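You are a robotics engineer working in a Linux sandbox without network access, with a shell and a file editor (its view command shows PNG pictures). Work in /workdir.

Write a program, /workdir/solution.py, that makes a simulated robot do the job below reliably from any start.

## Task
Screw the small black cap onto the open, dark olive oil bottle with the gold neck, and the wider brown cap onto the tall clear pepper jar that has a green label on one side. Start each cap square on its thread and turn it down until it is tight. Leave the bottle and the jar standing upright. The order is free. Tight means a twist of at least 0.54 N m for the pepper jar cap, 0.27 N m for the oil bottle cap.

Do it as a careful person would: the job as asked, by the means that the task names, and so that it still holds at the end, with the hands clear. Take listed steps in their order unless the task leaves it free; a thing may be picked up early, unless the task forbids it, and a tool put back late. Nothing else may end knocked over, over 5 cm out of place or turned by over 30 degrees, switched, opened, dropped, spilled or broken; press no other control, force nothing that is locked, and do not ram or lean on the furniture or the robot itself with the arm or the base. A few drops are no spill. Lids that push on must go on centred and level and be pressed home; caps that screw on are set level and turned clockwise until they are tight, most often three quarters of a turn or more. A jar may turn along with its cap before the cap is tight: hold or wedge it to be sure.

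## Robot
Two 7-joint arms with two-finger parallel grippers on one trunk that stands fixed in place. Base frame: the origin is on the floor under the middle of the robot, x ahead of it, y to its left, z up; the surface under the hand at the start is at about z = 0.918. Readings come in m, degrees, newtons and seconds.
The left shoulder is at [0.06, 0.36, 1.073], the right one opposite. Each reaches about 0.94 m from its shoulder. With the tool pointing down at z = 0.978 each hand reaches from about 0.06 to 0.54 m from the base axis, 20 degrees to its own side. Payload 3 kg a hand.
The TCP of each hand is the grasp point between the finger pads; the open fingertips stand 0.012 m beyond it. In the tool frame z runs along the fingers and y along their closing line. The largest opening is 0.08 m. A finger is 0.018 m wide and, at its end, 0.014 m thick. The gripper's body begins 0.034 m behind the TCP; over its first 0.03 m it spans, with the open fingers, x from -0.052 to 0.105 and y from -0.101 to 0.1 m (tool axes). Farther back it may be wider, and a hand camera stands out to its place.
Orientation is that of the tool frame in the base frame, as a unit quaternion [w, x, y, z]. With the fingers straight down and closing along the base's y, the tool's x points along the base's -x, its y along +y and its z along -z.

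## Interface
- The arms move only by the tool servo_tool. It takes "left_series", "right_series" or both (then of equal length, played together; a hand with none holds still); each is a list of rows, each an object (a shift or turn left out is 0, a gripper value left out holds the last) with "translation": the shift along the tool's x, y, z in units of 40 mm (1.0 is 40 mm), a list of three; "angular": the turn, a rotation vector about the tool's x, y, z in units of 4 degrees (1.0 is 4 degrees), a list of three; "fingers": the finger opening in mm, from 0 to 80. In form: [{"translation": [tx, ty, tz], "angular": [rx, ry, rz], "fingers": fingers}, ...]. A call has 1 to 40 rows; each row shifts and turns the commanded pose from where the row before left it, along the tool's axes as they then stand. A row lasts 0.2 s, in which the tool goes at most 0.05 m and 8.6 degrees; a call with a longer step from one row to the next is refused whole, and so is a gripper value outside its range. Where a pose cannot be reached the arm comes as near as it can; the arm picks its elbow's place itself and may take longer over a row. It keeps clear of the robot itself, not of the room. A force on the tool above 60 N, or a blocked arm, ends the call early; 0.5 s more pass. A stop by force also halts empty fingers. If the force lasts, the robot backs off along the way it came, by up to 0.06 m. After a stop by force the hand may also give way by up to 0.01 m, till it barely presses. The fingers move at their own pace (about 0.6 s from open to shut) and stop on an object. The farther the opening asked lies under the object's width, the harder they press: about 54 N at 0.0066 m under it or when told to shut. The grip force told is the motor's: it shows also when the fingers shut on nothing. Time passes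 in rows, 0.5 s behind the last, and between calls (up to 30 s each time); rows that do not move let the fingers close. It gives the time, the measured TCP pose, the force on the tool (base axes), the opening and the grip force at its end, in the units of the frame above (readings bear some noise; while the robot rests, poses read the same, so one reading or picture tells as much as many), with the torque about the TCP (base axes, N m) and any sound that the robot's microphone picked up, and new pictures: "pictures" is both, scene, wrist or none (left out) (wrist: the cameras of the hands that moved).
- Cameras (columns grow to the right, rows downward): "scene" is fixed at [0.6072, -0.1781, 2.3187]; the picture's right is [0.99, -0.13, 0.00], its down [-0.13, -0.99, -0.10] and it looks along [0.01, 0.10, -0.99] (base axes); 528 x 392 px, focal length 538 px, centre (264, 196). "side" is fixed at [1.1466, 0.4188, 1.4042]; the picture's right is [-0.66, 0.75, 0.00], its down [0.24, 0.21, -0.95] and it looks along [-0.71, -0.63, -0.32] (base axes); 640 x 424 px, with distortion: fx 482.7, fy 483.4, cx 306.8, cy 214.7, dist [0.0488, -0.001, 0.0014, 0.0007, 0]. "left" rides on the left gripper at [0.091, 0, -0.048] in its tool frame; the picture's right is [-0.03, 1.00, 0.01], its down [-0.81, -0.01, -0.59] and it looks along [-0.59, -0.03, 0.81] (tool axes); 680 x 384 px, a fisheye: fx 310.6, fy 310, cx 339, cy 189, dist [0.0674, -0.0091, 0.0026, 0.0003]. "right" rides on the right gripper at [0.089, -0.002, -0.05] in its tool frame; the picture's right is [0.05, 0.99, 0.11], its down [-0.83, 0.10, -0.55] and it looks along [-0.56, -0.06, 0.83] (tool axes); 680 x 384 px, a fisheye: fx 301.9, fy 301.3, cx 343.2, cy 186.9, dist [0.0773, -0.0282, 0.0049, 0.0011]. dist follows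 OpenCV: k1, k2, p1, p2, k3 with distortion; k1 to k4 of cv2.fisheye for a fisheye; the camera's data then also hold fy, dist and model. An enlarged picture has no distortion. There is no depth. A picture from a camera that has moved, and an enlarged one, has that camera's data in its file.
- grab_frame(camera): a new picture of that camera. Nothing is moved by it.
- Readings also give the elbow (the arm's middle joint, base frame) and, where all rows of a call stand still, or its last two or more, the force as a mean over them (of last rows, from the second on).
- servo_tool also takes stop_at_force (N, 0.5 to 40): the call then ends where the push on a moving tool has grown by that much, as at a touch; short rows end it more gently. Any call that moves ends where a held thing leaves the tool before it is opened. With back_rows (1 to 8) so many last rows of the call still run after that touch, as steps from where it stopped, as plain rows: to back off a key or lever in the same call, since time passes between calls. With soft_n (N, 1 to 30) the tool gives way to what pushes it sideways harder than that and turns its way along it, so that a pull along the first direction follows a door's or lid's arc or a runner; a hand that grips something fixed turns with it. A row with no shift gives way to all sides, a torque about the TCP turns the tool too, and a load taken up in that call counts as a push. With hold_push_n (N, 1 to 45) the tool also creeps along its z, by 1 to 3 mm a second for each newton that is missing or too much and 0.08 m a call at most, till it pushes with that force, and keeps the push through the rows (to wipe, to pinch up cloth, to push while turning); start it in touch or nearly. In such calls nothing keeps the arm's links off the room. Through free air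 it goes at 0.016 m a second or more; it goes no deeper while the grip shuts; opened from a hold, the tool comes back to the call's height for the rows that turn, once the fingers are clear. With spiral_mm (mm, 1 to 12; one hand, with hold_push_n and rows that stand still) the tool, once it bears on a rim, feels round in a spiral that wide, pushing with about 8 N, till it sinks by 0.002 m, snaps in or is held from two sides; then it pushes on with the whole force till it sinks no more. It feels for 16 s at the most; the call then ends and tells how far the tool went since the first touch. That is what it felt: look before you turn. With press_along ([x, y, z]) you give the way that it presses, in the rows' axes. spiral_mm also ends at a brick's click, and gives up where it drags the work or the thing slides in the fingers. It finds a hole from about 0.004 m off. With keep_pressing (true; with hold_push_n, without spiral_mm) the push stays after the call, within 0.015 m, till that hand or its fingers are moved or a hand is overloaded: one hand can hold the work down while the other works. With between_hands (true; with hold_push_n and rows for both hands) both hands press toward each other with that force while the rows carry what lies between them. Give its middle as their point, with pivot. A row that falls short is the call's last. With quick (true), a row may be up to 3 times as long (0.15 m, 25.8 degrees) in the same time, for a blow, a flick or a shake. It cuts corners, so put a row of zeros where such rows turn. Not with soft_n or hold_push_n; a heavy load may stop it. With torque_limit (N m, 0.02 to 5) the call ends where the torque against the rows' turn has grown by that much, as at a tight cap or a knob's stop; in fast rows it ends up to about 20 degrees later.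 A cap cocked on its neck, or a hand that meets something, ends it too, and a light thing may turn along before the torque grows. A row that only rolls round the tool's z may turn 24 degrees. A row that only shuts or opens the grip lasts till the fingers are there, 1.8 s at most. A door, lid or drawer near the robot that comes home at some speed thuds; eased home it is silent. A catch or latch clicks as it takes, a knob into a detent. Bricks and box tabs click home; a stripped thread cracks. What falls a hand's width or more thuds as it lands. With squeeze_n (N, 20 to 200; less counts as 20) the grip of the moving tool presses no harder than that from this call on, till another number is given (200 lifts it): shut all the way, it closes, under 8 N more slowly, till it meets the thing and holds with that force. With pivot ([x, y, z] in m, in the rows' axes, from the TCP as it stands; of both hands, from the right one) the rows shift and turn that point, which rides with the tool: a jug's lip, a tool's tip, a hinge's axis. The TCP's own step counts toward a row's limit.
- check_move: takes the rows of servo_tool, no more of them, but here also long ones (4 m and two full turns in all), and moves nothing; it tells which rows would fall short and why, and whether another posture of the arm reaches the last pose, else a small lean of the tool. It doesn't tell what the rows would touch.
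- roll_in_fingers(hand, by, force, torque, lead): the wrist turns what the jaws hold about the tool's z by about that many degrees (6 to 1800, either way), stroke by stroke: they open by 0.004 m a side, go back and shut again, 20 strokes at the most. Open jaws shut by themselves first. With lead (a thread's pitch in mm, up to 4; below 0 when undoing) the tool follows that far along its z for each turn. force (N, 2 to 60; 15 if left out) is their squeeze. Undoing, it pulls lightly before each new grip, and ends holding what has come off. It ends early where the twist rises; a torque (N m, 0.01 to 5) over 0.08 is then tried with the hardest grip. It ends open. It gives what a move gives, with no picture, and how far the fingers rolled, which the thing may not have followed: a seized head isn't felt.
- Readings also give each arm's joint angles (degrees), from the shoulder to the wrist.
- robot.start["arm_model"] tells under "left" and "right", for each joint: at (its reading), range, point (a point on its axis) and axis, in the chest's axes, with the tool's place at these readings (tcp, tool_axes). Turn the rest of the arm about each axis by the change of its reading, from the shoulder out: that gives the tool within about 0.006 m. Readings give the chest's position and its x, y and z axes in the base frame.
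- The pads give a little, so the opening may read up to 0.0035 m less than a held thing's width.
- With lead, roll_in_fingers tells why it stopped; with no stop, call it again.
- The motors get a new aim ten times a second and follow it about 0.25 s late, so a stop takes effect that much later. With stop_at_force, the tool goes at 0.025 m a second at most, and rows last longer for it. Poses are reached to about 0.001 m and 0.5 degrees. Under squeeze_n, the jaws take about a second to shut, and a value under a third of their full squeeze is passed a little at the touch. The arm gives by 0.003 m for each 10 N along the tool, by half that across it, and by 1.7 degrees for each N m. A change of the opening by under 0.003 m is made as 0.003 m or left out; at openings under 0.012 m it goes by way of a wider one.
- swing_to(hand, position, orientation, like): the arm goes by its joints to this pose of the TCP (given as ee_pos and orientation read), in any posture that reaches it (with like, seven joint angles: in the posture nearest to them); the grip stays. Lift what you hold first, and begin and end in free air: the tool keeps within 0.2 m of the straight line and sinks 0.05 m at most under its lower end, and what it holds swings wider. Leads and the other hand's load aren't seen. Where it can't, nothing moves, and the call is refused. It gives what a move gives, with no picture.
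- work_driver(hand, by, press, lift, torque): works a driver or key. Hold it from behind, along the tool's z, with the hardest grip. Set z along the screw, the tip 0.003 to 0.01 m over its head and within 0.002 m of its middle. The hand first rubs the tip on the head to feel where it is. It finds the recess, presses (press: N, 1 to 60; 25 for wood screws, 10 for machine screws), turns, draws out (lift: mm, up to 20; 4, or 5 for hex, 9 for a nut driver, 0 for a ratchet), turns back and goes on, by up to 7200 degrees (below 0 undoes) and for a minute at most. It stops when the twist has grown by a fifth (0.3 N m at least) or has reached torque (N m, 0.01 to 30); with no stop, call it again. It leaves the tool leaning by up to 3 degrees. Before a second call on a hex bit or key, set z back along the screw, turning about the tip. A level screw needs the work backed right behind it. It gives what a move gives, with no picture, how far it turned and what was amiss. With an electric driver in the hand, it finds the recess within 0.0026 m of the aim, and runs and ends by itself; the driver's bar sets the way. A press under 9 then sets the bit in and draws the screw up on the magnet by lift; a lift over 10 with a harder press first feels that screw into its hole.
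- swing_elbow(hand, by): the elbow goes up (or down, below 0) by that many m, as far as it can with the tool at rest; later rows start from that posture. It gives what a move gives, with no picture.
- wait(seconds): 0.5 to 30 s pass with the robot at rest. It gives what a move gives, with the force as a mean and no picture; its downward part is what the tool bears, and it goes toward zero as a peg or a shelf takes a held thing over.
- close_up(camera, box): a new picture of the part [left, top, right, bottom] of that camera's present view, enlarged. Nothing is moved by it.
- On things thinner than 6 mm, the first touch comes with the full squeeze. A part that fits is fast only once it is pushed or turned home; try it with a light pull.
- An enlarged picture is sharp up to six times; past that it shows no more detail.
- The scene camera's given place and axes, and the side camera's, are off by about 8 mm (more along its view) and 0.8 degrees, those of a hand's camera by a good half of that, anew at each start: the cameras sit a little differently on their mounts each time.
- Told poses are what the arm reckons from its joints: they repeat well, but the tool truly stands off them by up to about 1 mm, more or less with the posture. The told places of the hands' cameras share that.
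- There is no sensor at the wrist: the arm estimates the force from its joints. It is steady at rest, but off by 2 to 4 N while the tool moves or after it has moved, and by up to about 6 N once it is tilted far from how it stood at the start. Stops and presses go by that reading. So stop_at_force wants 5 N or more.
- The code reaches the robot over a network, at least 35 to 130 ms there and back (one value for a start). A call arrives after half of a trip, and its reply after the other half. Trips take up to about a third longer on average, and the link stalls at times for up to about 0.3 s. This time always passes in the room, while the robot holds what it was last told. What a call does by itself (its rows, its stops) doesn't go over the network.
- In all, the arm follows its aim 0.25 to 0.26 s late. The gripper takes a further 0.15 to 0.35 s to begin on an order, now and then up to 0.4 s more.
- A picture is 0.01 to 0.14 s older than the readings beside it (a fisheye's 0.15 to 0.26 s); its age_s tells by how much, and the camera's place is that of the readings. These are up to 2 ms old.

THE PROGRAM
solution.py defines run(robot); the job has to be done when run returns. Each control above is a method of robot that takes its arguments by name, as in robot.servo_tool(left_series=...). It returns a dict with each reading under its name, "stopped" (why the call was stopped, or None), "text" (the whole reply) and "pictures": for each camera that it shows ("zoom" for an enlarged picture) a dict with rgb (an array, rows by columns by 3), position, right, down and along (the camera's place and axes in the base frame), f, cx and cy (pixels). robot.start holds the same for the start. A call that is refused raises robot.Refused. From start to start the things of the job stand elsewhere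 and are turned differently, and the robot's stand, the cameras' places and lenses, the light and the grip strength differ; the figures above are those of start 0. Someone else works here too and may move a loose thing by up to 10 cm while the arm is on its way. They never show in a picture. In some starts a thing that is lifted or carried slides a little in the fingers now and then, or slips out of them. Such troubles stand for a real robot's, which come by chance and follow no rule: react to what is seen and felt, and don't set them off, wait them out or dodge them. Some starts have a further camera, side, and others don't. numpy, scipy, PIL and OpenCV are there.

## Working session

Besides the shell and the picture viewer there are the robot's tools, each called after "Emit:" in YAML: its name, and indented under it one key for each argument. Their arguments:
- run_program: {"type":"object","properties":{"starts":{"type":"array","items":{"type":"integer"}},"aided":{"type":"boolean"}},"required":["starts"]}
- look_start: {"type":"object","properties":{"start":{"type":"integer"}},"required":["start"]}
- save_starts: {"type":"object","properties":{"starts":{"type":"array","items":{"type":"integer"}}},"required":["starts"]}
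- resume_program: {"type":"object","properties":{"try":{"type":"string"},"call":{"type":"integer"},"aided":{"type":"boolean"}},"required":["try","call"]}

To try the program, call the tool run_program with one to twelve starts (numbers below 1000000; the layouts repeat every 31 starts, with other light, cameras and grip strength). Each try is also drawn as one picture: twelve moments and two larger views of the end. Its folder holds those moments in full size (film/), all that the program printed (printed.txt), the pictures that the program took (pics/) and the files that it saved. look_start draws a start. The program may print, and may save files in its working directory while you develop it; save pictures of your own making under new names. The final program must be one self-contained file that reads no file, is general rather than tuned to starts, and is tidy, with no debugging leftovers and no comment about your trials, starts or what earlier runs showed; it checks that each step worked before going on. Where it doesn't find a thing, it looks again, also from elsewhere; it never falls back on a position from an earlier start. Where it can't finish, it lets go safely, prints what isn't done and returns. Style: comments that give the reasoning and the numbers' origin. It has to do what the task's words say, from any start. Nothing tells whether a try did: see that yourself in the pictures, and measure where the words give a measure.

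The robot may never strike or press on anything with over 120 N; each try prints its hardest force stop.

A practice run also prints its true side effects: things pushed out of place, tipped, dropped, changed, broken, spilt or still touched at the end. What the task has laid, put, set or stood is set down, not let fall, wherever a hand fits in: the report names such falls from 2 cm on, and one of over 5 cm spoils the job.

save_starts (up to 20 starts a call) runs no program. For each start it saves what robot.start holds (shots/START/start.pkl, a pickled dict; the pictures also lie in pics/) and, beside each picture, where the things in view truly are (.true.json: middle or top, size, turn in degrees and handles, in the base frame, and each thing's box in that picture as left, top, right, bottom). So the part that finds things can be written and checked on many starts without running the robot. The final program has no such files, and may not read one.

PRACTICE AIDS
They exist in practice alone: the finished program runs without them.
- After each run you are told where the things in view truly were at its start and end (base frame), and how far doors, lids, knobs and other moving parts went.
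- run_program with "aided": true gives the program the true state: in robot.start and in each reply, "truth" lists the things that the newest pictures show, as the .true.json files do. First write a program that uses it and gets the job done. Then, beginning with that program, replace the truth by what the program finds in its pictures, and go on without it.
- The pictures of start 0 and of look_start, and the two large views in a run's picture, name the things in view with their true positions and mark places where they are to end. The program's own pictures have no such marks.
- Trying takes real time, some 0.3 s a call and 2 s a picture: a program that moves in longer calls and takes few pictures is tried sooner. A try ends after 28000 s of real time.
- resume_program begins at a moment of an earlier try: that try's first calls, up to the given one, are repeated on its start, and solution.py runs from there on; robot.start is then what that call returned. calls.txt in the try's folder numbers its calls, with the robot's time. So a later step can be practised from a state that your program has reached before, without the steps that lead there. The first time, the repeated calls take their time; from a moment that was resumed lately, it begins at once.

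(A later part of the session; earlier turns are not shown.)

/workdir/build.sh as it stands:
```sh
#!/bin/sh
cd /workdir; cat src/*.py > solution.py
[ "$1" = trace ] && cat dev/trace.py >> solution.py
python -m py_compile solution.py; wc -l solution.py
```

```bash
cd /workdir && ./build.sh && cmp solution.py /tmp/final_v2.py && wc -l src/*.py && ls && ls dev
```

```text
1755 solution.py
   86 src/10_head.py
  125 src/20_arm.py
   73 src/30_camera.py
  336 src/35_things.py
   73 src/37_calibrate.py
  146 src/40_room.py
  337 src/50_plan.py
   99 src/60_rig.py
  480 src/70_job.py
 1755 total
__pycache__
build.sh
dev
log.txt
out
pics
runs
shots
solution.py
src
start0
base.py
cache.py
e1.py
e2.py
e3.py
e4.py
e5.py
e5b.py
e6.py
e7.py
e8.py
e9.py
ed.py
ends.py
kin.py
lg.sh
lib.py
maps.py
orbit.py
p_free.py
p_head.py
p_play.py
p_probe.py
p_probe2.py
p_rel.py
p_x.py
pecks.py
pl.sh
rooms.py
sheet.py
sim.py
slips.py
t1.py
t10.py
t11.py
t12.py
t13.py
t14.py
t15.py
t16.py
t17.py
t18.py
t19.py
t2.py
t20.py
t21.py
t22.py
t24.py
t25.py
t26.py
t27.py
t28.py
t29.py
t3.py
t30.py
t31.py
t32.py
t33.py
t34.py
t35.py
t4.py
t40.py
t41.py
t42.py
t5.py
t6.py
t7.py
t8.py
t9.py
trace.py
zs.py
```

```bash
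cd /workdir && cat src/10_head.py src/70_job.py
```

```text
"""Screw the two loose caps onto the olive oil bottle and the pepper jar.

The hand cameras first survey the counter: that calibrates their mounts, finds the four things and
maps what stands round them.  Then, for each vessel: carry it to a spot that both arms can work
at (only if they cannot where it stands), set its cap on, hold its body with one hand while the
other turns the cap to its stop, and put it back.  Every pose is chosen from many candidates by
its clearance and its joint margins, and every thing is measured afresh before it is touched.

Lengths are in metres and angles in degrees unless a name says otherwise.
"""
import copy
import itertools
from contextlib import contextmanager, suppress

import cv2
import numpy as np
from scipy import ndimage, sparse
from scipy.interpolate import interp1d
from scipy.optimize import least_squares
from scipy.sparse.csgraph import dijkstra
from scipy.spatial import cKDTree
from scipy.spatial.distance import cdist
from scipy.spatial.transform import Rotation

HANDS = ("left", "right")
OTHER = {"left": "right", "right": "left"}
UP = np.array([0.0, 0.0, 1.0])


class Trouble(Exception):
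    """A step did not work; the caller lets go, looks again and makes a new plan."""


class Caught(Exception):
    """A finger does not come off a cap, so the arms have to stay where they are."""


# ---------------------------------------------------------------------------------------------
# Small geometry.  Everything broadcasts over leading axes, so thousands of poses go at once.
# ---------------------------------------------------------------------------------------------

def dot(a, b):
    return np.einsum("...i,...i->...", a, b)


def norm(v):
    return np.sqrt(dot(v, v))


def unit(v):
    return v / (norm(v)[..., None] + 1e-12)


def vec(*parts):
    return np.stack(np.broadcast_arrays(*parts), -1).astype(float)


def wrap(angle, period=360):
    return (angle + period / 2) % period - period / 2


def heading(yaw):
    return vec(np.cos(np.radians(yaw)), np.sin(np.radians(yaw)), 0)


def bearing(v):
    return np.degrees(np.arctan2(v[..., 1], v[..., 0]))


def turned(v, axis, angle):
    c, s = np.cos(np.radians(angle))[..., None], np.sin(np.radians(angle))[..., None]
    return v * c + np.cross(axis, v) * s + axis * dot(axis, v)[..., None] * (1 - c)


def tool_axes(yaw, pitch, flip=1):
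    """Tool frame with a level closing line, pointing to `yaw` and `pitch` under the horizon.

    With flip = 1 the camera is on the lower (or rear) side, with flip = -1 opposite.
    """
    yaw, pitch, flip = np.broadcast_arrays(yaw, pitch, flip)
    y = heading(yaw + 90.0)
    z = turned(heading(yaw), y, pitch)
    y = y * flip[..., None]
    return np.stack([np.cross(y, z), y, z], -1)


# ---------------------------------------------------------------------------------------------
# The job
# ---------------------------------------------------------------------------------------------

# The left hand's survey (x, y, z, yaw, pitch): all above the hands' starting height, and with
# enough turning to show how the camera sits.  The right hand takes the mirror images in an order
# that keeps the hands 0.5 m apart.
STATIONS = np.array([(0.44, 0.42, 1.42, 20, 90), (0.30, 0.45, 1.45, 35, 92), (0.30, 0.50, 1.42, -25, 78),
                     (0.30, 0.27, 1.50, -15, 88), (0.30, 0.08, 1.42, 0, 75), (0.43, 0.04, 1.40, 35, 85),
                     (0.56, 0.17, 1.37, 10, 85), (0.44, 0.25, 1.47, -35, 86), (0.62, 0.32, 1.37, -55, 80),
                     (0.47, 0.46, 1.40, -30, 95), (0.55, 0.50, 1.46, -20, 60), (0.52, 0.20, 1.48, 15, 60)])
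RIGHT_ORDER = [6, 5, 4, 3, 2, 1, 0, 9, 8, 7, 11, 10]
ELSEWHERE = np.array([-0.03, 0.08, 0.01, 20, -4])  # a share of this is added to the stations of a later survey
# The share of an outline that has to lie on edges: a true fit has about 0.75, a chance one about
# 0.35.  In a survey chance has more places and views to choose from.
SEEN, SEEN_IN_SURVEY = 0.5, 0.55
TWIST_NOISE = 0.06  # N m; the scatter of the twist that is read on a cap that runs freely
HOP = 0.008  # a cap that has landed on the rim is lifted by this much
PATIENCE = 10  # failures after which a vessel is given up


class Job:
    def __init__(self, robot):
        self.rig = Rig(robot)
        self.vessels = [Bottle(), Jar()]
        self.caps = [vessel.cap for vessel in self.vessels]
        self.planner = None
        self.current = None  # the vessel that is being worked on
        self.away = []  # vessels that have to go back, the last first
        self.engaged = {}  # grasp and opening of each hand that is nearer to a thing than its stand-off

    # ----- Seeing

    def tour(self, stations):
        """Both hands' pictures from all stations."""
        rig, views = self.rig, []
        tours = {"left": stations, "right": stations[RIGHT_ORDER] * (1, -1, 1, -1, 1)}
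        for hand in HANDS:
            rig.shift(hand, np.array([-0.05, 0, 1.4 - rig.pose(hand)[0][2]]), step=0.03)
            if not self.held(hand):
                rig.fingers(hand, 0.08)
        for number in range(len(stations)):
            legs = {hand: (rig.pose(hand), (tour[number, :3], tool_axes(*tour[number, 3:])))
                    for hand, tour in tours.items()}
            count = max(12, *(rig.row_count(*leg, 0.04, 7) for leg in legs.values()))
            series = {f"{hand}_series": rig.rows(*leg, count) + [{}] for hand, leg in legs.items()}
            if rig.call("servo_tool", pictures="wrist", **series):
                raise Trouble(f"the survey was stopped: {rig.now['stopped']}")
            views += [rig.view(hand, HANDS) for hand in HANDS]
        return views

    def survey(self, stations):
        """Find the things, and map the rest."""
        views = self.tour(stations)
        self.rig.mounts.update({hand: mount for hand, mount in calibrate(views).items() if not self.held(hand)})
        points = edge_points(views)
        found = {}

        def find(thing):  # the clear jar is faint: it needs the counter's height from the others
            heights = [pos[2] for pos, _, share in found.values() if share > SEEN_IN_SURVEY] or [COUNTER]
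            return thing.locate(views, seeds_for(thing, points, np.median(heights)), 0.01)

        for vessel in self.vessels:
            cap = vessel.cap
            found[vessel] = find(vessel)
            if not vessel.tight and cap.grasp is None:
                loose = find(cap)
                on_top = cap.fit(views, found[vessel][0] + vessel.cap_offset(), 0, 0.003)
                vessel.capped = on_top[2] > max(loose[2], SEEN_IN_SURVEY)
                if not vessel.capped:
                    found[cap] = loose
        for thing, (_, _, share) in list(found.items()):
            if share < SEEN_IN_SURVEY:
                print(f"The {thing.name} is not to be seen standing on the counter.")
                thing.pos = None
                del found[thing]
        if not found:
            raise Trouble("none of the things is to be seen")
        # The low caps count twice, since their feet come out right whatever their size.
        counter = np.median([found[thing][0][2] for thing in self.vessels + 2 * self.caps if thing in found])
        for thing, (pos, yaw, _) in found.items():
            pos = np.r_[pos[:2], counter]
            if thing in self.vessels and thing.home is None:
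                thing.gauge(views, pos, yaw)
            self.note(thing, *thing.fit(views, pos, yaw, 1e-5)[:2])
        things = [thing for thing in self.vessels + self.caps if thing.pos is not None]
        self.planner = Planner(Room(views, points, counter, things))

    def note(self, thing, pos, yaw):
        """A vessel belongs where it was first seen, or where someone else has put it since."""
        if thing.pos is None or norm(pos - thing.pos) > 0.02:
            thing.doubts = 0
            if thing not in self.away:
                thing.home = pos, yaw
        thing.put(pos, yaw)

    def look(self, hand, thing, view=None):
        """Measure the thing afresh.  Trouble if it has been moved, since the plan then is stale; but
        once a survey has found it unmoved after that, a poorer picture will do."""
        pos, yaw, share = thing.fit([view or self.rig.fresh_view(hand)], thing.pos, thing.yaw, 0.001)
        if share < SEEN - 0.1 * thing.doubts or norm(pos - thing.pos) > 0.012:
            thing.doubts += 1
            raise Trouble(f"the {thing.name} is not where it should be")
        self.note(thing, pos, yaw)

    def look_past(self, hand, vessel):
        """Measure how the cap hangs in the hand, for it may have slid, and the vessel beyond it;
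        tells whether that has stayed.  One picture for both, so that the camera's errors cancel."""
        rig, cap = self.rig, vessel.cap
        view, (tcp, tool) = rig.fresh_view(hand), rig.pose(hand)
        self.check_load(cap)
        pos = cap.risen(view, tcp + tool @ cap.hangs, -np.arange(0.004, cap.height, 0.004))
        cap.hangs = (pos - tcp) @ tool
        view.hide(*cap.sphere(pos))
        try:
            self.look(hand, vessel, view)
        except Trouble:  # a search 10 cm round saves a survey with the cap in the hand
            pos, yaw, share = vessel.locate([view], vessel.pos + 0.035 * GRID, 1e-5)
            if share < SEEN + 0.1:
                raise
            self.note(vessel, pos, yaw)
            return False
        return True

    def clings(self, hand, cap):
        """Whether the cap has gone aside with one of the open fingers instead of staying between them."""
        view, (tcp, tool) = self.rig.fresh_view(hand), self.rig.pose(hand)
        middle, aside = np.r_[tcp[:2], cap.pos[2]], cap.opening / 2 - cap.radius
        fits = [cap.fit([view], middle + side * aside * tool[:, 1], 0, 0.002) for side in (0, 1, -1)]
        pos, _, share = fits[np.argmax(np.add([fit[2] for fit in fits], (0.1, 0, 0)))]  # if in doubt, it has stayed
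        return share > SEEN and abs((pos - middle) @ tool[:, 1]) > 0.6 * aside

    # ----- Coming and going

    def held(self, hand):
        return [cap for cap in self.caps if cap.grasp is not None and cap.grasp.hand == hand]

    def check_load(self, cap):
        if not self.rig.holds(cap.grasp.hand, cap.grasp.width):
            raise Trouble(f"the {cap.name} slipped out of the fingers")

    def go(self, hand, q):
        rig = self.rig
        start, gap = rig.read(hand, "joint angles"), rig.read(hand, "finger_gap")
        if abs(start - q).max() > 4 or norm(tool_pose(hand, q)[0] - rig.pose(hand)[0]) > 0.008:
            rig.swing(hand, self.planner.route(hand, start, q, gap, rig.body(OTHER[hand]), self.held(hand)))

    def take(self, thing, grasp, opening):
        """Look from the stand-off and again from just outside the thing, then close on it."""
        rig, hand = self.rig, str(grasp.hand)
        if OTHER[hand] not in self.engaged:
            self.go(OTHER[hand], REST)
        rig.fingers(hand, opening)
        self.go(hand, grasp.entry)
        self.look(hand, thing)
        self.engaged[hand] = grasp, opening
        outside = grasp.rise * UP if grasp.rise else 0.6 * grasp.away
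        rig.move(hand, (thing.pos + grasp.offset + outside, grasp.tool))
        self.look(hand, thing)
        tcp = thing.pos + grasp.offset
        if rig.move(hand, (tcp + outside, grasp.tool), (tcp, grasp.tool), step=0.005, stop_at_force=10):
            if norm(rig.pose(hand)[0] - tcp) > 0.004:
                raise Trouble(f"the fingers met something on their way to the {thing.name}")
        rig.fingers(hand, 0)
        if not rig.holds(hand, grasp.width):
            raise Trouble(f"the fingers did not close on the {thing.name}")
        return hand

    def leave(self, hand):
        """Go back to the stand-off the way the hand came; it opens first, unless it carries a cap."""
        grasp, opening = self.engaged.pop(hand)
        if not self.held(hand):
            self.rig.fingers(hand, opening)
        tcp, tool = self.rig.pose(hand)
        above = tcp + grasp.rise * UP
        self.rig.move(hand, (above, tool), (above - (STAND_OFF - grasp.rise) * tool[:, 2], tool), step=0.012)

    def get_free(self, hand, vessel):
        """A pad can stay caught on a cap's ribbed wall, and would carry the vessel off.  Rocking the
        hand ever further, while the other one holds the vessel, peels it off."""
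        rig, leans = self.rig, [5, 7, 9, 9, 11, 11, 13, 13]
        tcp, tool = rig.pose(hand)
        while self.clings(hand, vessel.cap):
            if OTHER[hand] not in self.engaged:
                cost, hold = self.planner.steadying(OTHER[hand], vessel, rig.body(hand))
                rig.fingers(hand, 0)  # that stands the vessel straight again
                if cost < np.inf:
                    self.take(vessel, hold, 0.08)
                    rig.fingers(hand, vessel.cap.opening)
            if not leans or OTHER[hand] not in self.engaged:
                raise Caught(f"the {hand} hand is caught on the {vessel.cap.name}")
            rocked = [(tcp, turned(tool.T, tool[:, 0], lean).T) for lean in leans.pop(0) * np.array([1.0, -1, 0])]
            if rig.move(hand, *rocked, turn=3, stop_at_force=25):
                rig.move(hand, (tcp, tool))

    def set_down(self, hand, height):
        """Lower what the hand holds until it bears; it may have slid in the fingers."""
        return self.rig.shift(hand, -(height + 0.004) * UP, step=0.002, stop_at_force=6)

    # ----- The steps

    def carry(self, vessel, grasp, way, lift):
        rig = self.rig
        hand = self.take(vessel, grasp, 0.08)
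        way = way + np.linspace(1, 0, len(way))[:, None] * (vessel.pos - way[0])
        poses = carried(grasp, way, lift)
        if vessel not in self.away:
            self.away.append(vessel)
        try:
            rig.move(hand, poses[0], step=0.006)
            rig.move(hand, *poses[1:], step=0.012, turn=4)
        except Trouble:
            if rig.holds(hand, grasp.width):  # back to where it stood
                reached = np.argmin([norm(tcp - rig.pose(hand)[0]) for tcp, _ in poses])
                rig.move(hand, *poses[:max(reached, 1)][::-1], step=0.012, turn=4)
            raise
        finally:  # also after a slip, since no picture tells how far the round bottle has turned
            tcp, tool = rig.pose(hand)
            turn = wrap(bearing(tool[:, 1]) - bearing(grasp.tool[:, 1]))
            foot = tcp - turned(grasp.offset, UP, turn)
            vessel.put(np.r_[foot[:2], vessel.pos[2]], vessel.yaw + turn)
            if rig.holds(hand, grasp.width):
                self.set_down(hand, foot[2] - vessel.pos[2])
        self.leave(hand)
        self.look(hand, vessel)

    def pick_up(self, vessel):
        cap, (pick, _) = vessel.cap, self.planner.capping(vessel)[1]
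        hand = self.take(cap, pick, cap.opening)
        tcp, tool = self.rig.pose(hand)
        cap.grasp, cap.hangs = pick, (cap.pos - tcp) @ tool * (1, 0, 1)  # the fingers centre it
        if abs(cap.pos[2] - vessel.pos[2]) < 0.004:  # seen from so near, it gives the counter's height best
            vessel.pos = np.r_[vessel.pos[:2], cap.pos[2]]
        self.leave(hand)

    def lay_down(self, cap):
        grasp, hand = self.planner.laying(cap), str(cap.grasp.hand)
        self.go(hand, grasp.entry)
        self.engaged[hand] = grasp, cap.opening
        self.rig.move(hand, (cap.pos + CAP_RISE * UP - grasp.tool @ cap.hangs, grasp.tool))
        self.set_down(hand, CAP_RISE)
        cap.grasp = None
        self.leave(hand)

    def seat(self, vessel):
        """Bring the held cap, level, over the vessel and leave it sitting on the thread."""
        cap, hand = vessel.cap, str(vessel.cap.grasp.hand)
        with vessel.imagined(vessel.pos, vessel.yaw, capped=True):
            cost, seat = self.planner.placing([cap, vessel])
        if cost == np.inf:
            self.lay_down(cap)
            return

        def on_rim():
            return vessel.pos + vessel.height * UP - seat.tool @ cap.hangs

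        self.go(hand, seat.entry)
        if not self.look_past(hand, vessel):
            return
        self.engaged[hand] = seat, cap.opening
        for _ in range(4):
            self.rig.move(hand, (on_rim() + (SLIDE + 0.005) * UP, seat.tool))
            if not self.look_past(hand, vessel):
                self.leave(hand)
                return
            if self.lower_level(hand, vessel, on_rim(), seat.tool) or self.hook_on(hand, vessel, on_rim(), seat.tool):
                cap.grasp, vessel.capped, vessel.wound = None, True, 0.0
                vessel.put(vessel.pos, vessel.yaw)
                self.rig.fingers(hand, 2 * cap.radius + 0.004)  # loose fingers guide it while it settles level
                self.rig.fingers(hand, cap.opening)
                self.get_free(hand, vessel)
                for engaged in list(self.engaged):
                    self.leave(engaged)
                self.look(hand, cap)
                return
        self.leave(hand)
        self.lay_down(cap)
        raise Trouble(f"the {cap.name} did not go over the neck")

    def lower_level(self, hand, vessel, tcp, tool):
        """Lower the cap straight through tcp, where it is level with the rim.  Short legs take up
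        the joints' backlash and correct for it."""
        return self.lower(hand, vessel, tcp, [(tcp + air * UP, tool) for air in (0.008, 0.005, 0.002)])

    def hook_on(self, hand, vessel, tcp, tool):
        """The black cap has under 1 mm of play, so it may land on the rim.  Then one edge is dipped
        past the lip, 3 mm outside it, and drawn against the neck, which centres the two from 2 mm
        off.  The cap is level again 6 mm down, long before the thread."""
        rig, cap = self.rig, vessel.cap
        tcp = np.r_[tcp[:2], rig.pose(hand)[0][2] - HOP]  # the rim's height, as it was just felt
        lever, ways = -tool @ cap.hangs, []
        for axis in (tool[:, 1], -tool[:, 1]):  # dips along the camera's view, where the aim is worst
            poses = [(tcp - lever + turned(lever, axis, lean) + out * np.cross(axis, UP)
                      + (0.92 * cap.radius * np.sin(np.radians(lean)) - dip) * UP, turned(tool.T, axis, lean).T)
                     for out, dip, lean in ((0.003, -0.005, 12), (0.003, 0.0018, 12), (-0.001, 0.003, 12),
                                            (-0.001, 0.004, 6), (0, 0.006, 0))]
            _, costs = self.planner.trace(hand, rig.read(hand, "joint angles")[None], poses, 2 * cap.radius,
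                                          [cap, vessel])
            ways.append((costs.max(), poses))
        cost, poses = cheapest(ways)
        return cost < np.inf and self.lower(hand, vessel, tcp, poses)

    def lower(self, hand, vessel, tcp, poses):
        """Take the cap through the poses and on down until it bears.  Tells whether that is on the
        thread; if not, it is lifted off again."""
        rig, cap, depth = self.rig, vessel.cap, vessel.height - vessel.cap_offset()[2]
        for pose in poses + [(tcp - (depth + 0.004) * UP, poses[-1][1])]:
            if rig.move(hand, pose, step=0.0025, turn=2, stop_at_force=6.5):
                break
        self.check_load(cap)
        if rig.pose(hand)[0][2] < tcp[2] - 0.7 * depth:
            return True
        # A cap that has slid on the way down may be on the thread all the same, and then the
        # vessel comes up with it.
        rig.shift(hand, HOP * UP)
        view, (tcp, tool) = rig.fresh_view(hand), rig.pose(hand)
        view.hide(*cap.sphere(tcp + tool @ cap.hangs - depth * UP))
        caught = (vessel.risen(view, vessel.pos, [HOP - 0.001]) - vessel.pos)[2] > HOP / 2
        if caught:
            self.set_down(hand, HOP)
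        return caught

    def tighten(self, vessel):
        """Hold the vessel, run its cap down in strokes, and pull it tight with a fresh grip."""
        rig, cap = self.rig, vessel.cap
        hold, turn = self.planner.tightening(vessel)[1]
        holder = self.take(vessel, hold, 0.08)
        hand = self.take(cap, turn, cap.opening)
        top, snug = rig.pose(hand)[0] + LEAD * vessel.wound * UP, False

        def pose(angle):
            """The hand so far into its stroke; it sinks with the cap."""
            return (top - LEAD * min(vessel.wound + angle, THREAD) * UP,
                    tool_axes(turn.yaw - angle, turn.pitch, turn.flip))

        for _ in range(6 + int(2 * THREAD / turn.stroke)):
            stopped = False
            if snug:
                self.pull_tight(hand, vessel)
            else:  # slowly where the thread may end, since a stop takes 0.25 s
                brisk = np.clip(THREAD - 50 - vessel.wound, 0, turn.stroke)
                if brisk > 0:
                    stopped = rig.move(hand, pose(brisk), torque_limit=0.4)
                if brisk < turn.stroke and not stopped:
                    stopped = rig.move(hand, pose(turn.stroke), turn=1.5, torque_limit=vessel.twist + 0.1)
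            vessel.wound += wrap(turn.yaw + 90 * turn.flip - bearing(rig.pose(hand)[1][:, 1]))
            twist = rig.twist(hand, cap.pos)
            rig.fingers(hand, cap.opening)
            twist -= rig.twist(hand, cap.pos)  # this drop is free of the readings' offsets
            self.get_free(hand, vessel)
            if snug and twist > vessel.twist + 3 * TWIST_NOISE:
                break
            snug = stopped or twist > vessel.twist
            rig.move(hand, pose(0), turn=8)
            rig.fingers(hand, 0)
        else:
            raise Trouble(f"the {cap.name} does not get tight")
        if vessel.wound < THREAD / 2:  # it is cocked: turned back off the thread, it drops level
            while vessel.wound > -20:
                vessel.wound -= turn.stroke
                for angle, opening in ((turn.stroke, 0), (0, cap.opening)):
                    rig.move(hand, pose(angle))
                    rig.fingers(hand, opening)
                self.get_free(hand, vessel)
            vessel.wound = 0.0
            raise Trouble(f"the {cap.name} was not square on its thread")
        self.leave(hand)
        self.leave(holder)
        vessel.tight = True
        print(f"The {cap.name} is tight on the {vessel.name}: {twist:.2f} N m after {vessel.wound:.0f} degrees.")
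        self.look(hand, vessel)

    def pull_tight(self, hand, vessel):
        """Turn on in plain rows, since a stop slackens both arms.  As the arms give 1.7 degrees for
        each N m, a row of 0.7 degrees adds about 0.2 N m."""
        rig, axis = self.rig, vessel.cap.pos
        idle = rig.twist(hand, axis)
        for _ in range(24):
            tcp, tool = rig.pose(hand)
            rig.move(hand, (tcp, turned(tool.T, UP, -0.7).T))
            if rig.twist(hand, axis) - idle > vessel.twist + 5 * TWIST_NOISE:
                return

    # ----- Their order

    def choose(self, todo):
        """Cost, carry (or None) and vessel of the easiest way to get on."""
        costs = {vessel: self.planner.work(vessel) for vessel in todo}
        begun = [vessel for vessel in todo if (vessel.capped or vessel in self.away) and costs[vessel] < np.inf]
        vessel = min(begun or todo, key=costs.get)
        if begun or costs[vessel] < 7:
            return costs[vessel], None, vessel
        return cheapest((*self.planner.fetching(vessel), vessel) for vessel in todo)

    def make_room(self, vessel, other):
        """Carry the other vessel to where it does not keep the hands from this one."""
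        cost, carry = self.planner.parking(other, vessel)
        if cost < np.inf:
            with other.imagined(carry[1][-1], other.yaw + carry[0].turn, other.capped):
                cost = (self.planner.returning if vessel.tight else self.planner.fetching)(vessel)[0]
        if cost == np.inf:
            raise Trouble(f"the hands find no way to deal with the {vessel.name}")
        self.carry(other, *carry)

    def step(self):
        """Do the next thing; tells whether there was any."""
        standing = [vessel for vessel in self.vessels if vessel.pos is not None]
        self.away = [vessel for vessel in self.away if vessel not in standing or not vessel.at_home()]
        todo = [vessel for vessel in standing
                if not vessel.tight and vessel.cap.pos is not None and vessel.failures < PATIENCE]
        waiting = [vessel for vessel in self.away if vessel in standing and vessel not in todo]
        for self.current in self.vessels:
            if self.current.cap.grasp is not None:
                if self.current in todo:
                    self.seat(self.current)
                else:
                    self.lay_down(self.current.cap)
                return True
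        if not todo and not waiting:
            return False
        cost, carry, vessel = self.choose(todo) if todo else (np.inf, None, waiting[0])
        for done in reversed(waiting):  # it goes home as soon as it is no more of a hindrance there
            with done.imagined(*done.home, done.capped):
                harmless = not todo or self.choose(todo)[0] < cost + 1
            way_home = self.planner.returning(done) if harmless else (np.inf, None)
            if way_home[0] < np.inf:
                (cost, carry), vessel = way_home, done
                break
        self.current = vessel
        if cost == np.inf:
            self.make_room(vessel, standing[standing.index(vessel) - 1])
        elif carry:
            self.carry(vessel, *carry)
        elif vessel.capped:
            self.tighten(vessel)
        else:
            self.pick_up(vessel)
        return True

    def withdraw(self):
        """Get both hands clear, as far as that goes."""
        for cap in self.caps:
            if cap.grasp is not None and not self.rig.holds(cap.grasp.hand, cap.grasp.width):
                cap.grasp = None
        for hand in reversed(list(self.engaged)):
            with suppress(Trouble):
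                self.leave(hand)
        for hand in sorted(HANDS, key=lambda hand: -self.rig.pose(hand)[0][2]) if self.planner else ():
            with suppress(Trouble):
                self.go(hand, REST)

    def left_to_do(self):
        return ([f"the {vessel.cap.name} is not tight on the {vessel.name}" for vessel in self.vessels
                 if not vessel.tight] + [f"the {vessel.name} is not back in its place" for vessel in self.away])


def run(robot):
    job = Job(robot)
    for elsewhere in np.resize((0, 0.3, 1), 2 * PATIENCE):
        try:
            job.current = None
            job.survey(STATIONS + elsewhere * ELSEWHERE)
            for _ in range(20):  # twice what the job takes
                if not job.step():
                    break
        except Trouble as trouble:
            print(f"Looking again, since {trouble}.")
            if job.current:
                job.current.failures += 1
        except Caught as caught:
            print("Not done:", "; ".join(job.left_to_do() + [str(caught)]))
            return
        job.withdraw()
        if not job.left_to_do():
            return
    for cap in job.held("left") + job.held("right"):
        with suppress(Trouble):
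            job.lay_down(cap)
    job.withdraw()
    print("Not done:", "; ".join(job.left_to_do()))
```

```bash
cd /workdir && cat src/30_camera.py src/35_things.py
```

```text
# ---------------------------------------------------------------------------------------------
# Cameras
# ---------------------------------------------------------------------------------------------

class View:
    """One picture of a hand's fisheye camera, with the poses of the camera and of the hand."""

    def __init__(self, picture, hand, hand_pose):
        self.hand, self.hand_pose = hand, hand_pose
        self.rgb = np.ascontiguousarray(picture["rgb"], np.uint8)
        self.size = np.array(self.rgb.shape[1::-1])
        self.focal = np.array([picture["f"], picture.get("fy", picture["f"])], float)
        self.centre = np.array([picture["cx"], picture["cy"]]) - 0.5  # as a pixel index
        self.fisheye = list(map(float, picture["dist"]))
        axes = np.array([picture["right"], picture["down"], picture["along"]], float).T
        self.told = np.array(picture["position"], float), Rotation.from_matrix(axes).as_matrix()
        self.pos, self.axes = self.told
        # The picture without its grain; the fourth channel is 0 where the robot hides the room.
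        self.soft = cv2.GaussianBlur(np.float32(np.dstack([self.rgb, np.ones(self.rgb.shape[:2])])), (0, 0), 0.7)
        self.free = self.soft[..., 3]

    def remount(self, mount):
        """Correct the told pose by a shift (m) and a turn (rad), both in the camera's axes."""
        pos, axes = self.told
        self.pos = pos + axes @ mount[:3]
        self.axes = axes @ Rotation.from_rotvec(mount[3:]).as_matrix()

    def in_tool_frame(self):
        """The same picture with the hand as the world, and nothing hidden."""
        view, (tcp, tool) = copy.deepcopy(self), self.hand_pose
        view.pos, view.axes, view.soft[..., 3] = (self.pos - tcp) @ tool, tool.T @ self.axes, 1
        return view

    def project(self, points):
        kind = points.dtype.type  # single precision stays single: it is three times as fast
        x, y, z = np.tensordot(kind(self.axes), points - kind(self.pos), (0, -1))
        r = np.sqrt(x * x + y * y + 1e-14)
        t = np.minimum(np.arctan2(r, z), 1.5)
        k, t2 = self.fisheye, t * t
        scale = t / r * (1 + t2 * (k[0] + t2 * (k[1] + t2 * (k[2] + t2 * k[3]))))
        (fx, fy), (cx, cy) = self.focal.tolist(), self.centre.tolist()
        return np.stack([x * scale * fx + cx, y * scale * fy + cy], -1)

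    def local_rays(self, pixels):
        flat = (np.asarray(pixels, float) - self.centre) / self.focal
        if flat.size:
            flat = cv2.fisheye.undistortPoints(flat.reshape(-1, 1, 2), np.eye(3),
                                               np.array(self.fisheye)).reshape(flat.shape)
        return unit(vec(flat[..., 0], flat[..., 1], 1))

    def rays(self, pixels):
        return self.local_rays(pixels) @ self.axes.T

    def hide(self, centres, radii):
        """Mark what the robot's spheres cover, and the fisheye's dark corners, as unseen."""
        step = 4
        rows, cols = np.mgrid[0:self.size[1]:step, 0:self.size[0]:step] + (step - 1) / 2
        rays = self.rays(vec(cols, rows))
        to = centres - self.pos
        apart = norm(to) > radii + 0.015  # leaves out the spheres of the camera's own housing
        edge = np.sqrt(dot(to, to)[apart] - radii[apart] ** 2)
        free = (rays @ to[apart].T < edge).all(-1) & (rays @ self.axes[:, 2] > np.cos(0.98))
        self.free *= cv2.resize(free.astype(np.float32), tuple(map(int, self.size)))


def sample(image, pixels):
    """Bilinear values of a float image at any array of pixels; 0 outside of it."""
    flat = np.asarray(pixels, np.float32).reshape(-1, 2)
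    padded = np.pad(flat, ((0, 1024 - len(flat) % 1024), (0, 0))).reshape(-1, 1024, 2)
    values = cv2.remap(image, padded, None, cv2.INTER_LINEAR)
    return values.reshape(-1, *image.shape[2:])[:len(flat)].reshape(pixels.shape[:-1] + image.shape[2:])


# ---------------------------------------------------------------------------------------------
# The four things.  Their nominal measures were taken with the hand cameras and the jaws; how large
# they truly are is measured against those.  An outline is an array of edge pieces, each with four
# vectors: its place, its direction, the way to its inside, and the mix of red, green and blue that
# is higher inside than outside.
# ---------------------------------------------------------------------------------------------

GRID = vec(*np.mgrid[-3:4, -3:4].reshape(2, -1), 0)
THREAD = 270  # degrees from a thread's start to its end: the task's three quarters of a turn
LEAD = 0.0036 / 360  # how far the caps sink for each degree
SLIDE = 0.022  # room that is left under a load, in case it slides: the length of a finger's pad
DARK, WHITE, GOLD, GREEN = np.array([(-1, -1, -1), (1, 1, 1), (3, 1, -3), (-4, 2.5, -1)]) / 3


def pieces(place, direction, inward, tint):
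    return np.stack(np.broadcast_arrays(place, direction, inward, tint), -2).reshape(-1, 4, 3)


def line(start, end, inward, tint, count):
    start, end = np.array(start, float), np.array(end, float)
    return pieces(start + (end - start) * (np.arange(count)[:, None] + 0.5) / count,
                  unit(end - start), inward, tint)


def section(x, y, corner, count):
    """Points evenly round a rounded rectangle (or circle), and the outward normals there."""
    out = heading(np.linspace(0.25, 360.25, 721))
    points = corner * out + np.sign(out) * (x - corner, y - corner, 0)
    run = np.r_[0, np.cumsum(norm(np.diff(points, axis=0)))]
    even = interp1d(run, np.c_[points, out], axis=0)(np.linspace(0, run[-1], count, endpoint=False))
    return even[:, :3], even[:, 3:]


def ring(eye, shape, height, inward, tint, rim=True):
    """A section with its inside above (1) or below (-1).  A rim is an outline where just one of
    its two faces is turned to the eye; a painted line shows on the near side."""
    points, out = shape
    facing = dot(unit((eye - points) * (1, 1, 0)), out)
    near_side = (eye[2] - height) * inward > 0 or not rim
    return pieces(points + height * UP, vec(-out[:, 1], out[:, 0], 0), inward * UP - rim * out,
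                  tint)[facing > 0.1 if near_side else facing < -0.1]


def flanks(eye, shape, low, high, tint, count):
    """The two upright lines along which the eye grazes a prism."""
    points, out = shape
    aside = wrap(bearing(eye - points) - bearing(eye))
    return np.vstack([line(points[i] + low * UP, points[i] + high * UP, -out[i], tint, count)
                      for i in (aside.argmin(), aside.argmax())])


def past(outline, eye, radius, *heights):
    """The pieces that level discs of that radius, on the axis at those heights, do not hide."""
    for height in heights:
        place = outline[:, 0]
        share = (height - place[:, 2]) / (eye[2] - place[:, 2])
        through = place + share[:, None] * (eye - place)
        outline = outline[(abs(share - 0.5) >= 0.5) | (norm(through[:, :2]) > radius)]
    return outline


class Thing:
    """Something that stands upright; pos is the middle of its foot (None: not found)."""
    square = False
    any_contrast = 0  # what an edge counts for that is not of the expected colours
    doubts = 0  # looks that failed although it had not moved

    def __init__(self, name, *solids):
        """Each solid is a prism from the foot up: half its x, half its y, corner radius, top."""
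        self.name, self.solids = name, solids
        self.pos, self.yaw = None, 0.0
        self.resize(1.0)

    def resize(self, size):
        (x, y, corner, _), self.size = self.solids[0], size
        self.radius, self.height = size * (np.hypot(x - corner, y - corner) + corner), size * self.solids[-1][3]

    def put(self, pos, yaw):
        self.pos, self.yaw = pos, yaw

    def distance(self, points):
        to = (points - self.pos) / self.size
        along, across = abs(to @ heading(self.yaw)), abs(to @ heading(self.yaw + 90))
        gaps = []
        for x, y, corner, top in self.solids:
            side = np.hypot(np.maximum(along - x + corner, 0), np.maximum(across - y + corner, 0)) - corner
            end = abs(to[..., 2] - top / 2) - top / 2
            gaps.append(np.hypot(np.maximum(side, 0), np.maximum(end, 0)))
        return self.size * np.min(gaps, 0)

    def in_view(self, view, pos, yaw):
        """The outline in the room, as `view` would see it with the thing at that place."""
        spin = Rotation.from_euler("z", yaw, degrees=True).as_matrix()
        eye = (view.pos - pos) @ spin / self.size
        outline = self.outline(eye)
        outline = outline[abs(dot(unit(eye - outline[:, 0]), outline[:, 1])) < 0.98]  # else seen end on
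        place, direction, inward = np.moveaxis(outline[:, :3] @ spin.T, 1, 0)
        place = pos + self.size * place
        across = unit(np.cross(place - view.pos, direction))
        return place, direction, across * np.sign(dot(across, inward))[:, None], outline[:, 3]

    def search(self, views, seeds):
        """The best few places near the seeds, by the contrast across the outline there."""
        shifts, tried = 0.005 * GRID, []
        for seed, yaw in itertools.product(seeds, np.arange(0.0, 360, 12) if self.square else [self.yaw]):
            score = 0
            for view in views:
                place, _, across, tint = self.in_view(view, seed, yaw)
                inner, outer = (sample(view.soft, view.project(place + side * across + shifts[:, None]))
                                for side in (0.004, -0.004))
                contrast = dot(np.log((inner[..., :3] + 30) / (outer[..., :3] + 30)), tint)
                score = score + (np.tanh(contrast / 0.2) * inner[..., 3] * outer[..., 3]).mean(1)
            tried.append((score.max(), seed + shifts[score.argmax()], yaw))
        return [entry[1:] for entry in sorted(tried, key=lambda entry: -entry[0])[:4]]

    def edges(self, view, pos, yaw, span):
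        """Outline points, rays to the strongest fitting edge within `span` of each, and the
        outline's direction; also the size of a pixel there, and how many points are in sight."""
        place, direction, across, tint = self.in_view(view, pos, yaw)
        pixel = norm(place - view.pos) / view.focal[0]
        steps = np.linspace(-1, 1, 41)
        reach = np.maximum(span, 3 * pixel)[:, None]
        probes = place[:, None] + (steps * reach)[..., None] * across[:, None]
        half = (np.maximum(0.7 * pixel[:, None], reach / 20) * across)[:, None]
        inner, outer = (sum(sample(view.soft, view.project(probes + side * half + along * direction[:, None]))
                            for along in (-0.0005, 0, 0.0005)) / 3 for side in (1, -1))
        seen = np.minimum(inner, outer)[..., 3].min(1) > 0.5
        change = (inner - outer)[..., :3]
        rise = np.maximum(dot(change, tint[:, None]), self.any_contrast * norm(change))
        top = (rise * (1 - 0.5 * steps ** 2))[:, 1:-1].argmax(1) + 1
        before, peak, after = (rise[np.arange(len(top)), top + k] for k in (-1, 0, 1))
        found = seen & (peak > 2.5) & (abs(steps[top]) < 0.9)  # 2.5 grey levels are above the grain
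        offset = steps[top] + 0.05 * np.clip((after - before) / (2 * abs(2 * peak - before - after) + 1e-6), -2, 2)
        rays = unit(place + offset[:, None] * reach * across - view.pos)
        return place[found], rays[found], direction[found], pixel[found], seen.sum()

    def fit(self, views, pos, yaw, z_spread):
        """Move the outline onto the pictures' edges: place, yaw and the share of it that fits.  That
        is taken from the best third of the views, since other things may hide it in the rest."""
        z = pos[2]
        for span in (0.006, 0.004, 0.002, 0.0015):
            found = [self.edges(view, pos, yaw, span) for view in views]
            place, rays, direction, pixel = (np.concatenate(part) for part in list(zip(*found))[:4])
            if len(place) < 8:
                return pos, yaw, 0.0
            owner = np.repeat(range(len(views)), [len(f[0]) for f in found])
            eyes = np.array([view.pos for view in views])[owner]
            normal = unit(np.cross(rays, direction)) / np.hypot(0.5 * pixel, span / 6)[:, None]

            def misses(change):
                moved = turned(place - pos, UP, self.square * change[3]) + pos + change[:3]
                return dot(moved - eyes, normal)

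            def costs(change):
                miss = misses(change)  # Cauchy's loss, so that foreign edges hardly pull
                return np.r_[np.sign(miss) * np.sqrt(np.log1p(miss ** 2)),
                             change / (0.01, 0.01, 0.01, 15), (pos[2] + change[2] - z) / z_spread]

            change = least_squares(costs, np.zeros(4), x_scale=(1e-3, 1e-3, 1e-3, 1)).x
            fitting = abs(misses(change)) < 2
            pos, yaw = pos + change[:3], yaw + self.square * change[3]
        shares = np.bincount(owner, fitting, len(views)) / [f[4] + 5 for f in found]
        best = np.sort(shares)[len(views) * 2 // 3:]
        return pos, yaw, best.mean() - self.any_contrast / 5  # that lets more fit by chance

    def risen(self, view, pos, rises):
        """Its place, if it is either still at pos or higher by one of `rises`.  In one picture a
        small rise looks like a shift to the side, which is much less likely: a millimetre of that
        counts as 0.06 of the outline.  If in doubt, it has stayed."""
        fits = [self.fit([view], pos + rise * UP, self.yaw, 0.002 if rise else 0.0003) for rise in (0, *rises)]
        scores = [share - 60 * norm((place - pos)[:2]) for place, _, share in fits]
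        return fits[np.argmax(scores) if max(scores) > scores[0] + 0.1 else 0][0]

    def locate(self, views, seeds, z_spread):
        """The best fit near the seeds; a square thing is then tried with each of its sides forward."""
        def best(starts):
            return max((self.fit(views, *start, z_spread) for start in starts), key=lambda fit: fit[2])

        pos, yaw, _ = best(self.search(views, seeds))
        return best((pos, yaw + turn) for turn in range(0, 360, 90 if self.square else 360))


class Cap(Thing):
    any_contrast = 0.4  # a lit side, or dark wood behind it, turns the contrast round
    grasp = hangs = None  # while it is in a hand: how it was picked, and its foot in tool axes

    def __init__(self, name, radius, height):
        super().__init__(name, (radius, radius, radius, height))
        # Both edges are rounded off, so their outlines lie a little inside the wall's.
        self.wall, self.edge = (section(r, r, r, 36) for r in (radius, 0.975 * radius))
        self.opening = min(2 * radius + 0.024, 0.08)  # of the fingers, to come and go

    def sphere(self, pos):
        return pos[None] + self.height / 2 * UP, np.array([np.hypot(self.radius, self.height / 2)])

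    def outline(self, eye):
        top = self.height / self.size
        return np.vstack([ring(eye, self.edge, 0, 1, DARK), ring(eye, self.edge, top - 0.0005, -1, DARK),
                          flanks(eye, self.wall, 0, top, DARK, 5)])


class Vessel(Thing):
    """seat is the height of the cap's lower edge once it sits on the thread, twist what the task
    calls tight (N m).  A grip is (height, how far the TCP stays short of the axis, width)."""
    home = None  # the place and yaw that it has to end at
    capped = tight = False
    wound = 0.0  # by how much its cap has been turned since it was set on
    failures = 0

    def at_home(self):
        """Within the task's 5 cm and 30 degrees, less what the measuring may be off by."""
        return norm(self.pos - self.home[0]) < 0.04 and abs(wrap(self.yaw - self.home[1])) < 22

    def gauge(self, views, pos, yaw):
        """Size it and its cap by the outline that fits best with its foot at pos.  That is known to
        2 mm, so finer steps than 2 percent, or a change that gains little, would only add noise."""
        shares = {}
        for percent in range(-8, 9, 2):
            self.resize(1 + percent / 100)
            shares[self.size] = self.fit(views, pos, yaw, 1e-5)[2] + 0.08 * (percent == 0)
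        for thing in (self, self.cap):
            thing.resize(max(shares, key=shares.get))

    def parts(self):
        return [self, self.cap] if self.capped else [self]

    def lifting_grips(self):
        """A cap bears the vessel only once it is screwed down."""
        top = [self.cap_grip] if self.tight else [] if self.capped else [self.mouth_grip]
        return top + self.neck_grips + self.body_grips[-1:]

    def cap_offset(self):
        return self.size * (self.seat - self.tight * THREAD * LEAD) * UP

    def put(self, pos, yaw):
        self.pos, self.yaw = pos, yaw
        if self.capped:
            self.cap.pos = pos + self.cap_offset()

    def outline(self, eye):
        own = self.bare_outline(eye)
        if not self.capped:
            return own
        offset, (radius, _, _, height) = self.cap_offset() / self.size, self.cap.solids[0]
        cap = self.cap.outline(eye - offset)
        cap[:, 0] += offset
        own = own[own[:, 0, 2] < self.seat - 0.005]
        return np.vstack([past(own, eye, radius + 0.001, offset[2], offset[2] + height), cap])

    @contextmanager
    def imagined(self, pos, yaw, capped):
        """For planning: as if it stood there."""
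        truly = self.pos, self.yaw, self.capped, self.cap.pos
        self.capped = capped
        self.put(pos, yaw)
        try:
            yield
        finally:
            self.pos, self.yaw, self.capped, self.cap.pos = truly


class Bottle(Vessel):
    seat, twist, square = 0.2305, 0.27, False
    body_grips = [(height, 0.003, 0.052) for height in (0.11, 0.135)]
    neck_grips, mouth_grip, cap_grip = [(0.208, 0, 0.0266)], (0.234, 0, 0.026), (0.24, 0, 0.0304)
    body, band, finish = (section(r, r, r, 72) for r in (0.0248, 0.0135, 0.0123))

    def __init__(self):
        super().__init__("oil bottle", (0.026, 0.026, 0.026, 0.16), (0.02, 0.02, 0.02, 0.178),
                         (0.0133, 0.0133, 0.0133, 0.243))
        self.cap = Cap("black cap", 0.0152, 0.019)

    def bare_outline(self, eye):
        """Black body and finish, and the gold band between them; from right above, just the lip."""
        if unit(eye - self.height * UP)[2] > 0.96:
            return ring(eye, self.band, 0.239, -1, DARK)[::2]
        return np.vstack([
            ring(eye, self.body, 0, 1, DARK)[::6], flanks(eye, self.body, 0.005, 0.14, DARK, 6),
            ring(eye, self.band, 0.1927, 1, GOLD, rim=False)[::2],
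            ring(eye, self.band, 0.2272, -1, GOLD, rim=False)[::2], flanks(eye, self.band, 0.193, 0.227, GOLD, 6),
            flanks(eye, self.finish, 0.228, 0.243, DARK, 4), ring(eye, self.finish, 0.243, -1, DARK)[::4]])


class Jar(Vessel):
    seat, twist, square = 0.179, 0.54, True
    body_grips = [(height, short, 0.068) for height in (0.105, 0.13) for short in (0.009, 0.015)]
    neck_grips, mouth_grip, cap_grip = [], (0.187, 0, 0.045), (0.192, 0, 0.0615)
    glass, corns = section(0.0303, 0.0345, 0.0125, 144), section(0.0285, 0.0315, 0.015, 24)
    shoulder = section(0.0293, 0.0325, 0.0175, 32)
    # Half the width, y at the sides and in the middle, lower and upper edge, colour.
    green, white = (0.027, -0.0314, -0.0356, 0.0315, 0.136, GREEN), (0.0182, 0.036, 0.036, 0.03, 0.13, WHITE)

    def __init__(self):
        super().__init__("pepper jar", (0.032, 0.036, 0.012, 0.162), (0.022, 0.025, 0.012, 0.197))
        self.cap = Cap("brown cap", 0.0312, 0.024)

    def bare_outline(self, eye):
        """The glass, which is a little darker than what is behind it, most of all at the shoulder
        from above; the peppercorns in it; the green label; and, from its front, the white one."""
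        parts = [flanks(eye, self.glass, 0.02, 0.15, DARK, 8), ring(eye, self.glass, 0.001, 1, DARK)[::7],
                 ring(eye, self.corns, 0.0173, -1, DARK)]
        if unit(eye - 0.166 * UP)[2] > 0.6:
            parts.append(ring(eye, self.shoulder, 0.166, -1, DARK))
        for x, y_side, y, low, high, tint in [self.green] + [self.white] * int(eye[1] > 0.04):
            if abs(eye[1] - y) > 0.12 * norm(eye - 0.08 * UP):  # else it is seen edge on
                parts += [line((s * x, y_side, low), (s * x, y_side, high), (-s, 0, 0), tint, 8) for s in (1, -1)]
                parts += [line((-0.016, y, z), (0.016, y, z), s * UP, tint, 6) for z, s in ((low, 1), (high, -1))]
        outline = np.vstack(parts)
        for x, _, y, low, high, _ in (self.green, self.white):  # they hide what is behind them
            place = outline[:, 0]
            share = (y - place[:, 1]) / (eye[1] - place[:, 1])
            through = place + share[:, None] * (eye - place) - (0, y, (low + high) / 2)
            behind = (abs(share - 0.5) < 0.5) & (abs(y - place[:, 1]) > 0.005)
            outline = outline[~(behind & (abs(through) < (x + 0.001, 1, (high - low) / 2 + 0.003)).all(1))]
        return outline


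def seeds_for(thing, points, counter):
    """Places where the room's edge points cluster like the thing's upper part, with none above."""
    heights = points[:, 2] - counter
    grid = np.mgrid[0.2:1.1:0.005, -0.8:0.8:0.005].reshape(2, -1).T

    def count(low, high, radius):
        layer = points[(low < heights) & (heights < high), :2]
        return cKDTree(layer).query_ball_point(grid, radius, return_length=True)

    low, top = 0.6 * thing.height - 0.02, thing.height + 0.015
    score = count(low, top, thing.radius + 0.005) / (
        count(low, top, thing.radius + 0.02) + 3 * count(top + 0.01, 1, 0.8 * thing.radius) + 60)
    seeds = []
    for _ in range(8):
        seeds.append(np.r_[grid[score.argmax()], counter])
        score[norm(grid - seeds[-1][:2]) < 0.025] = 0
    return seeds
```

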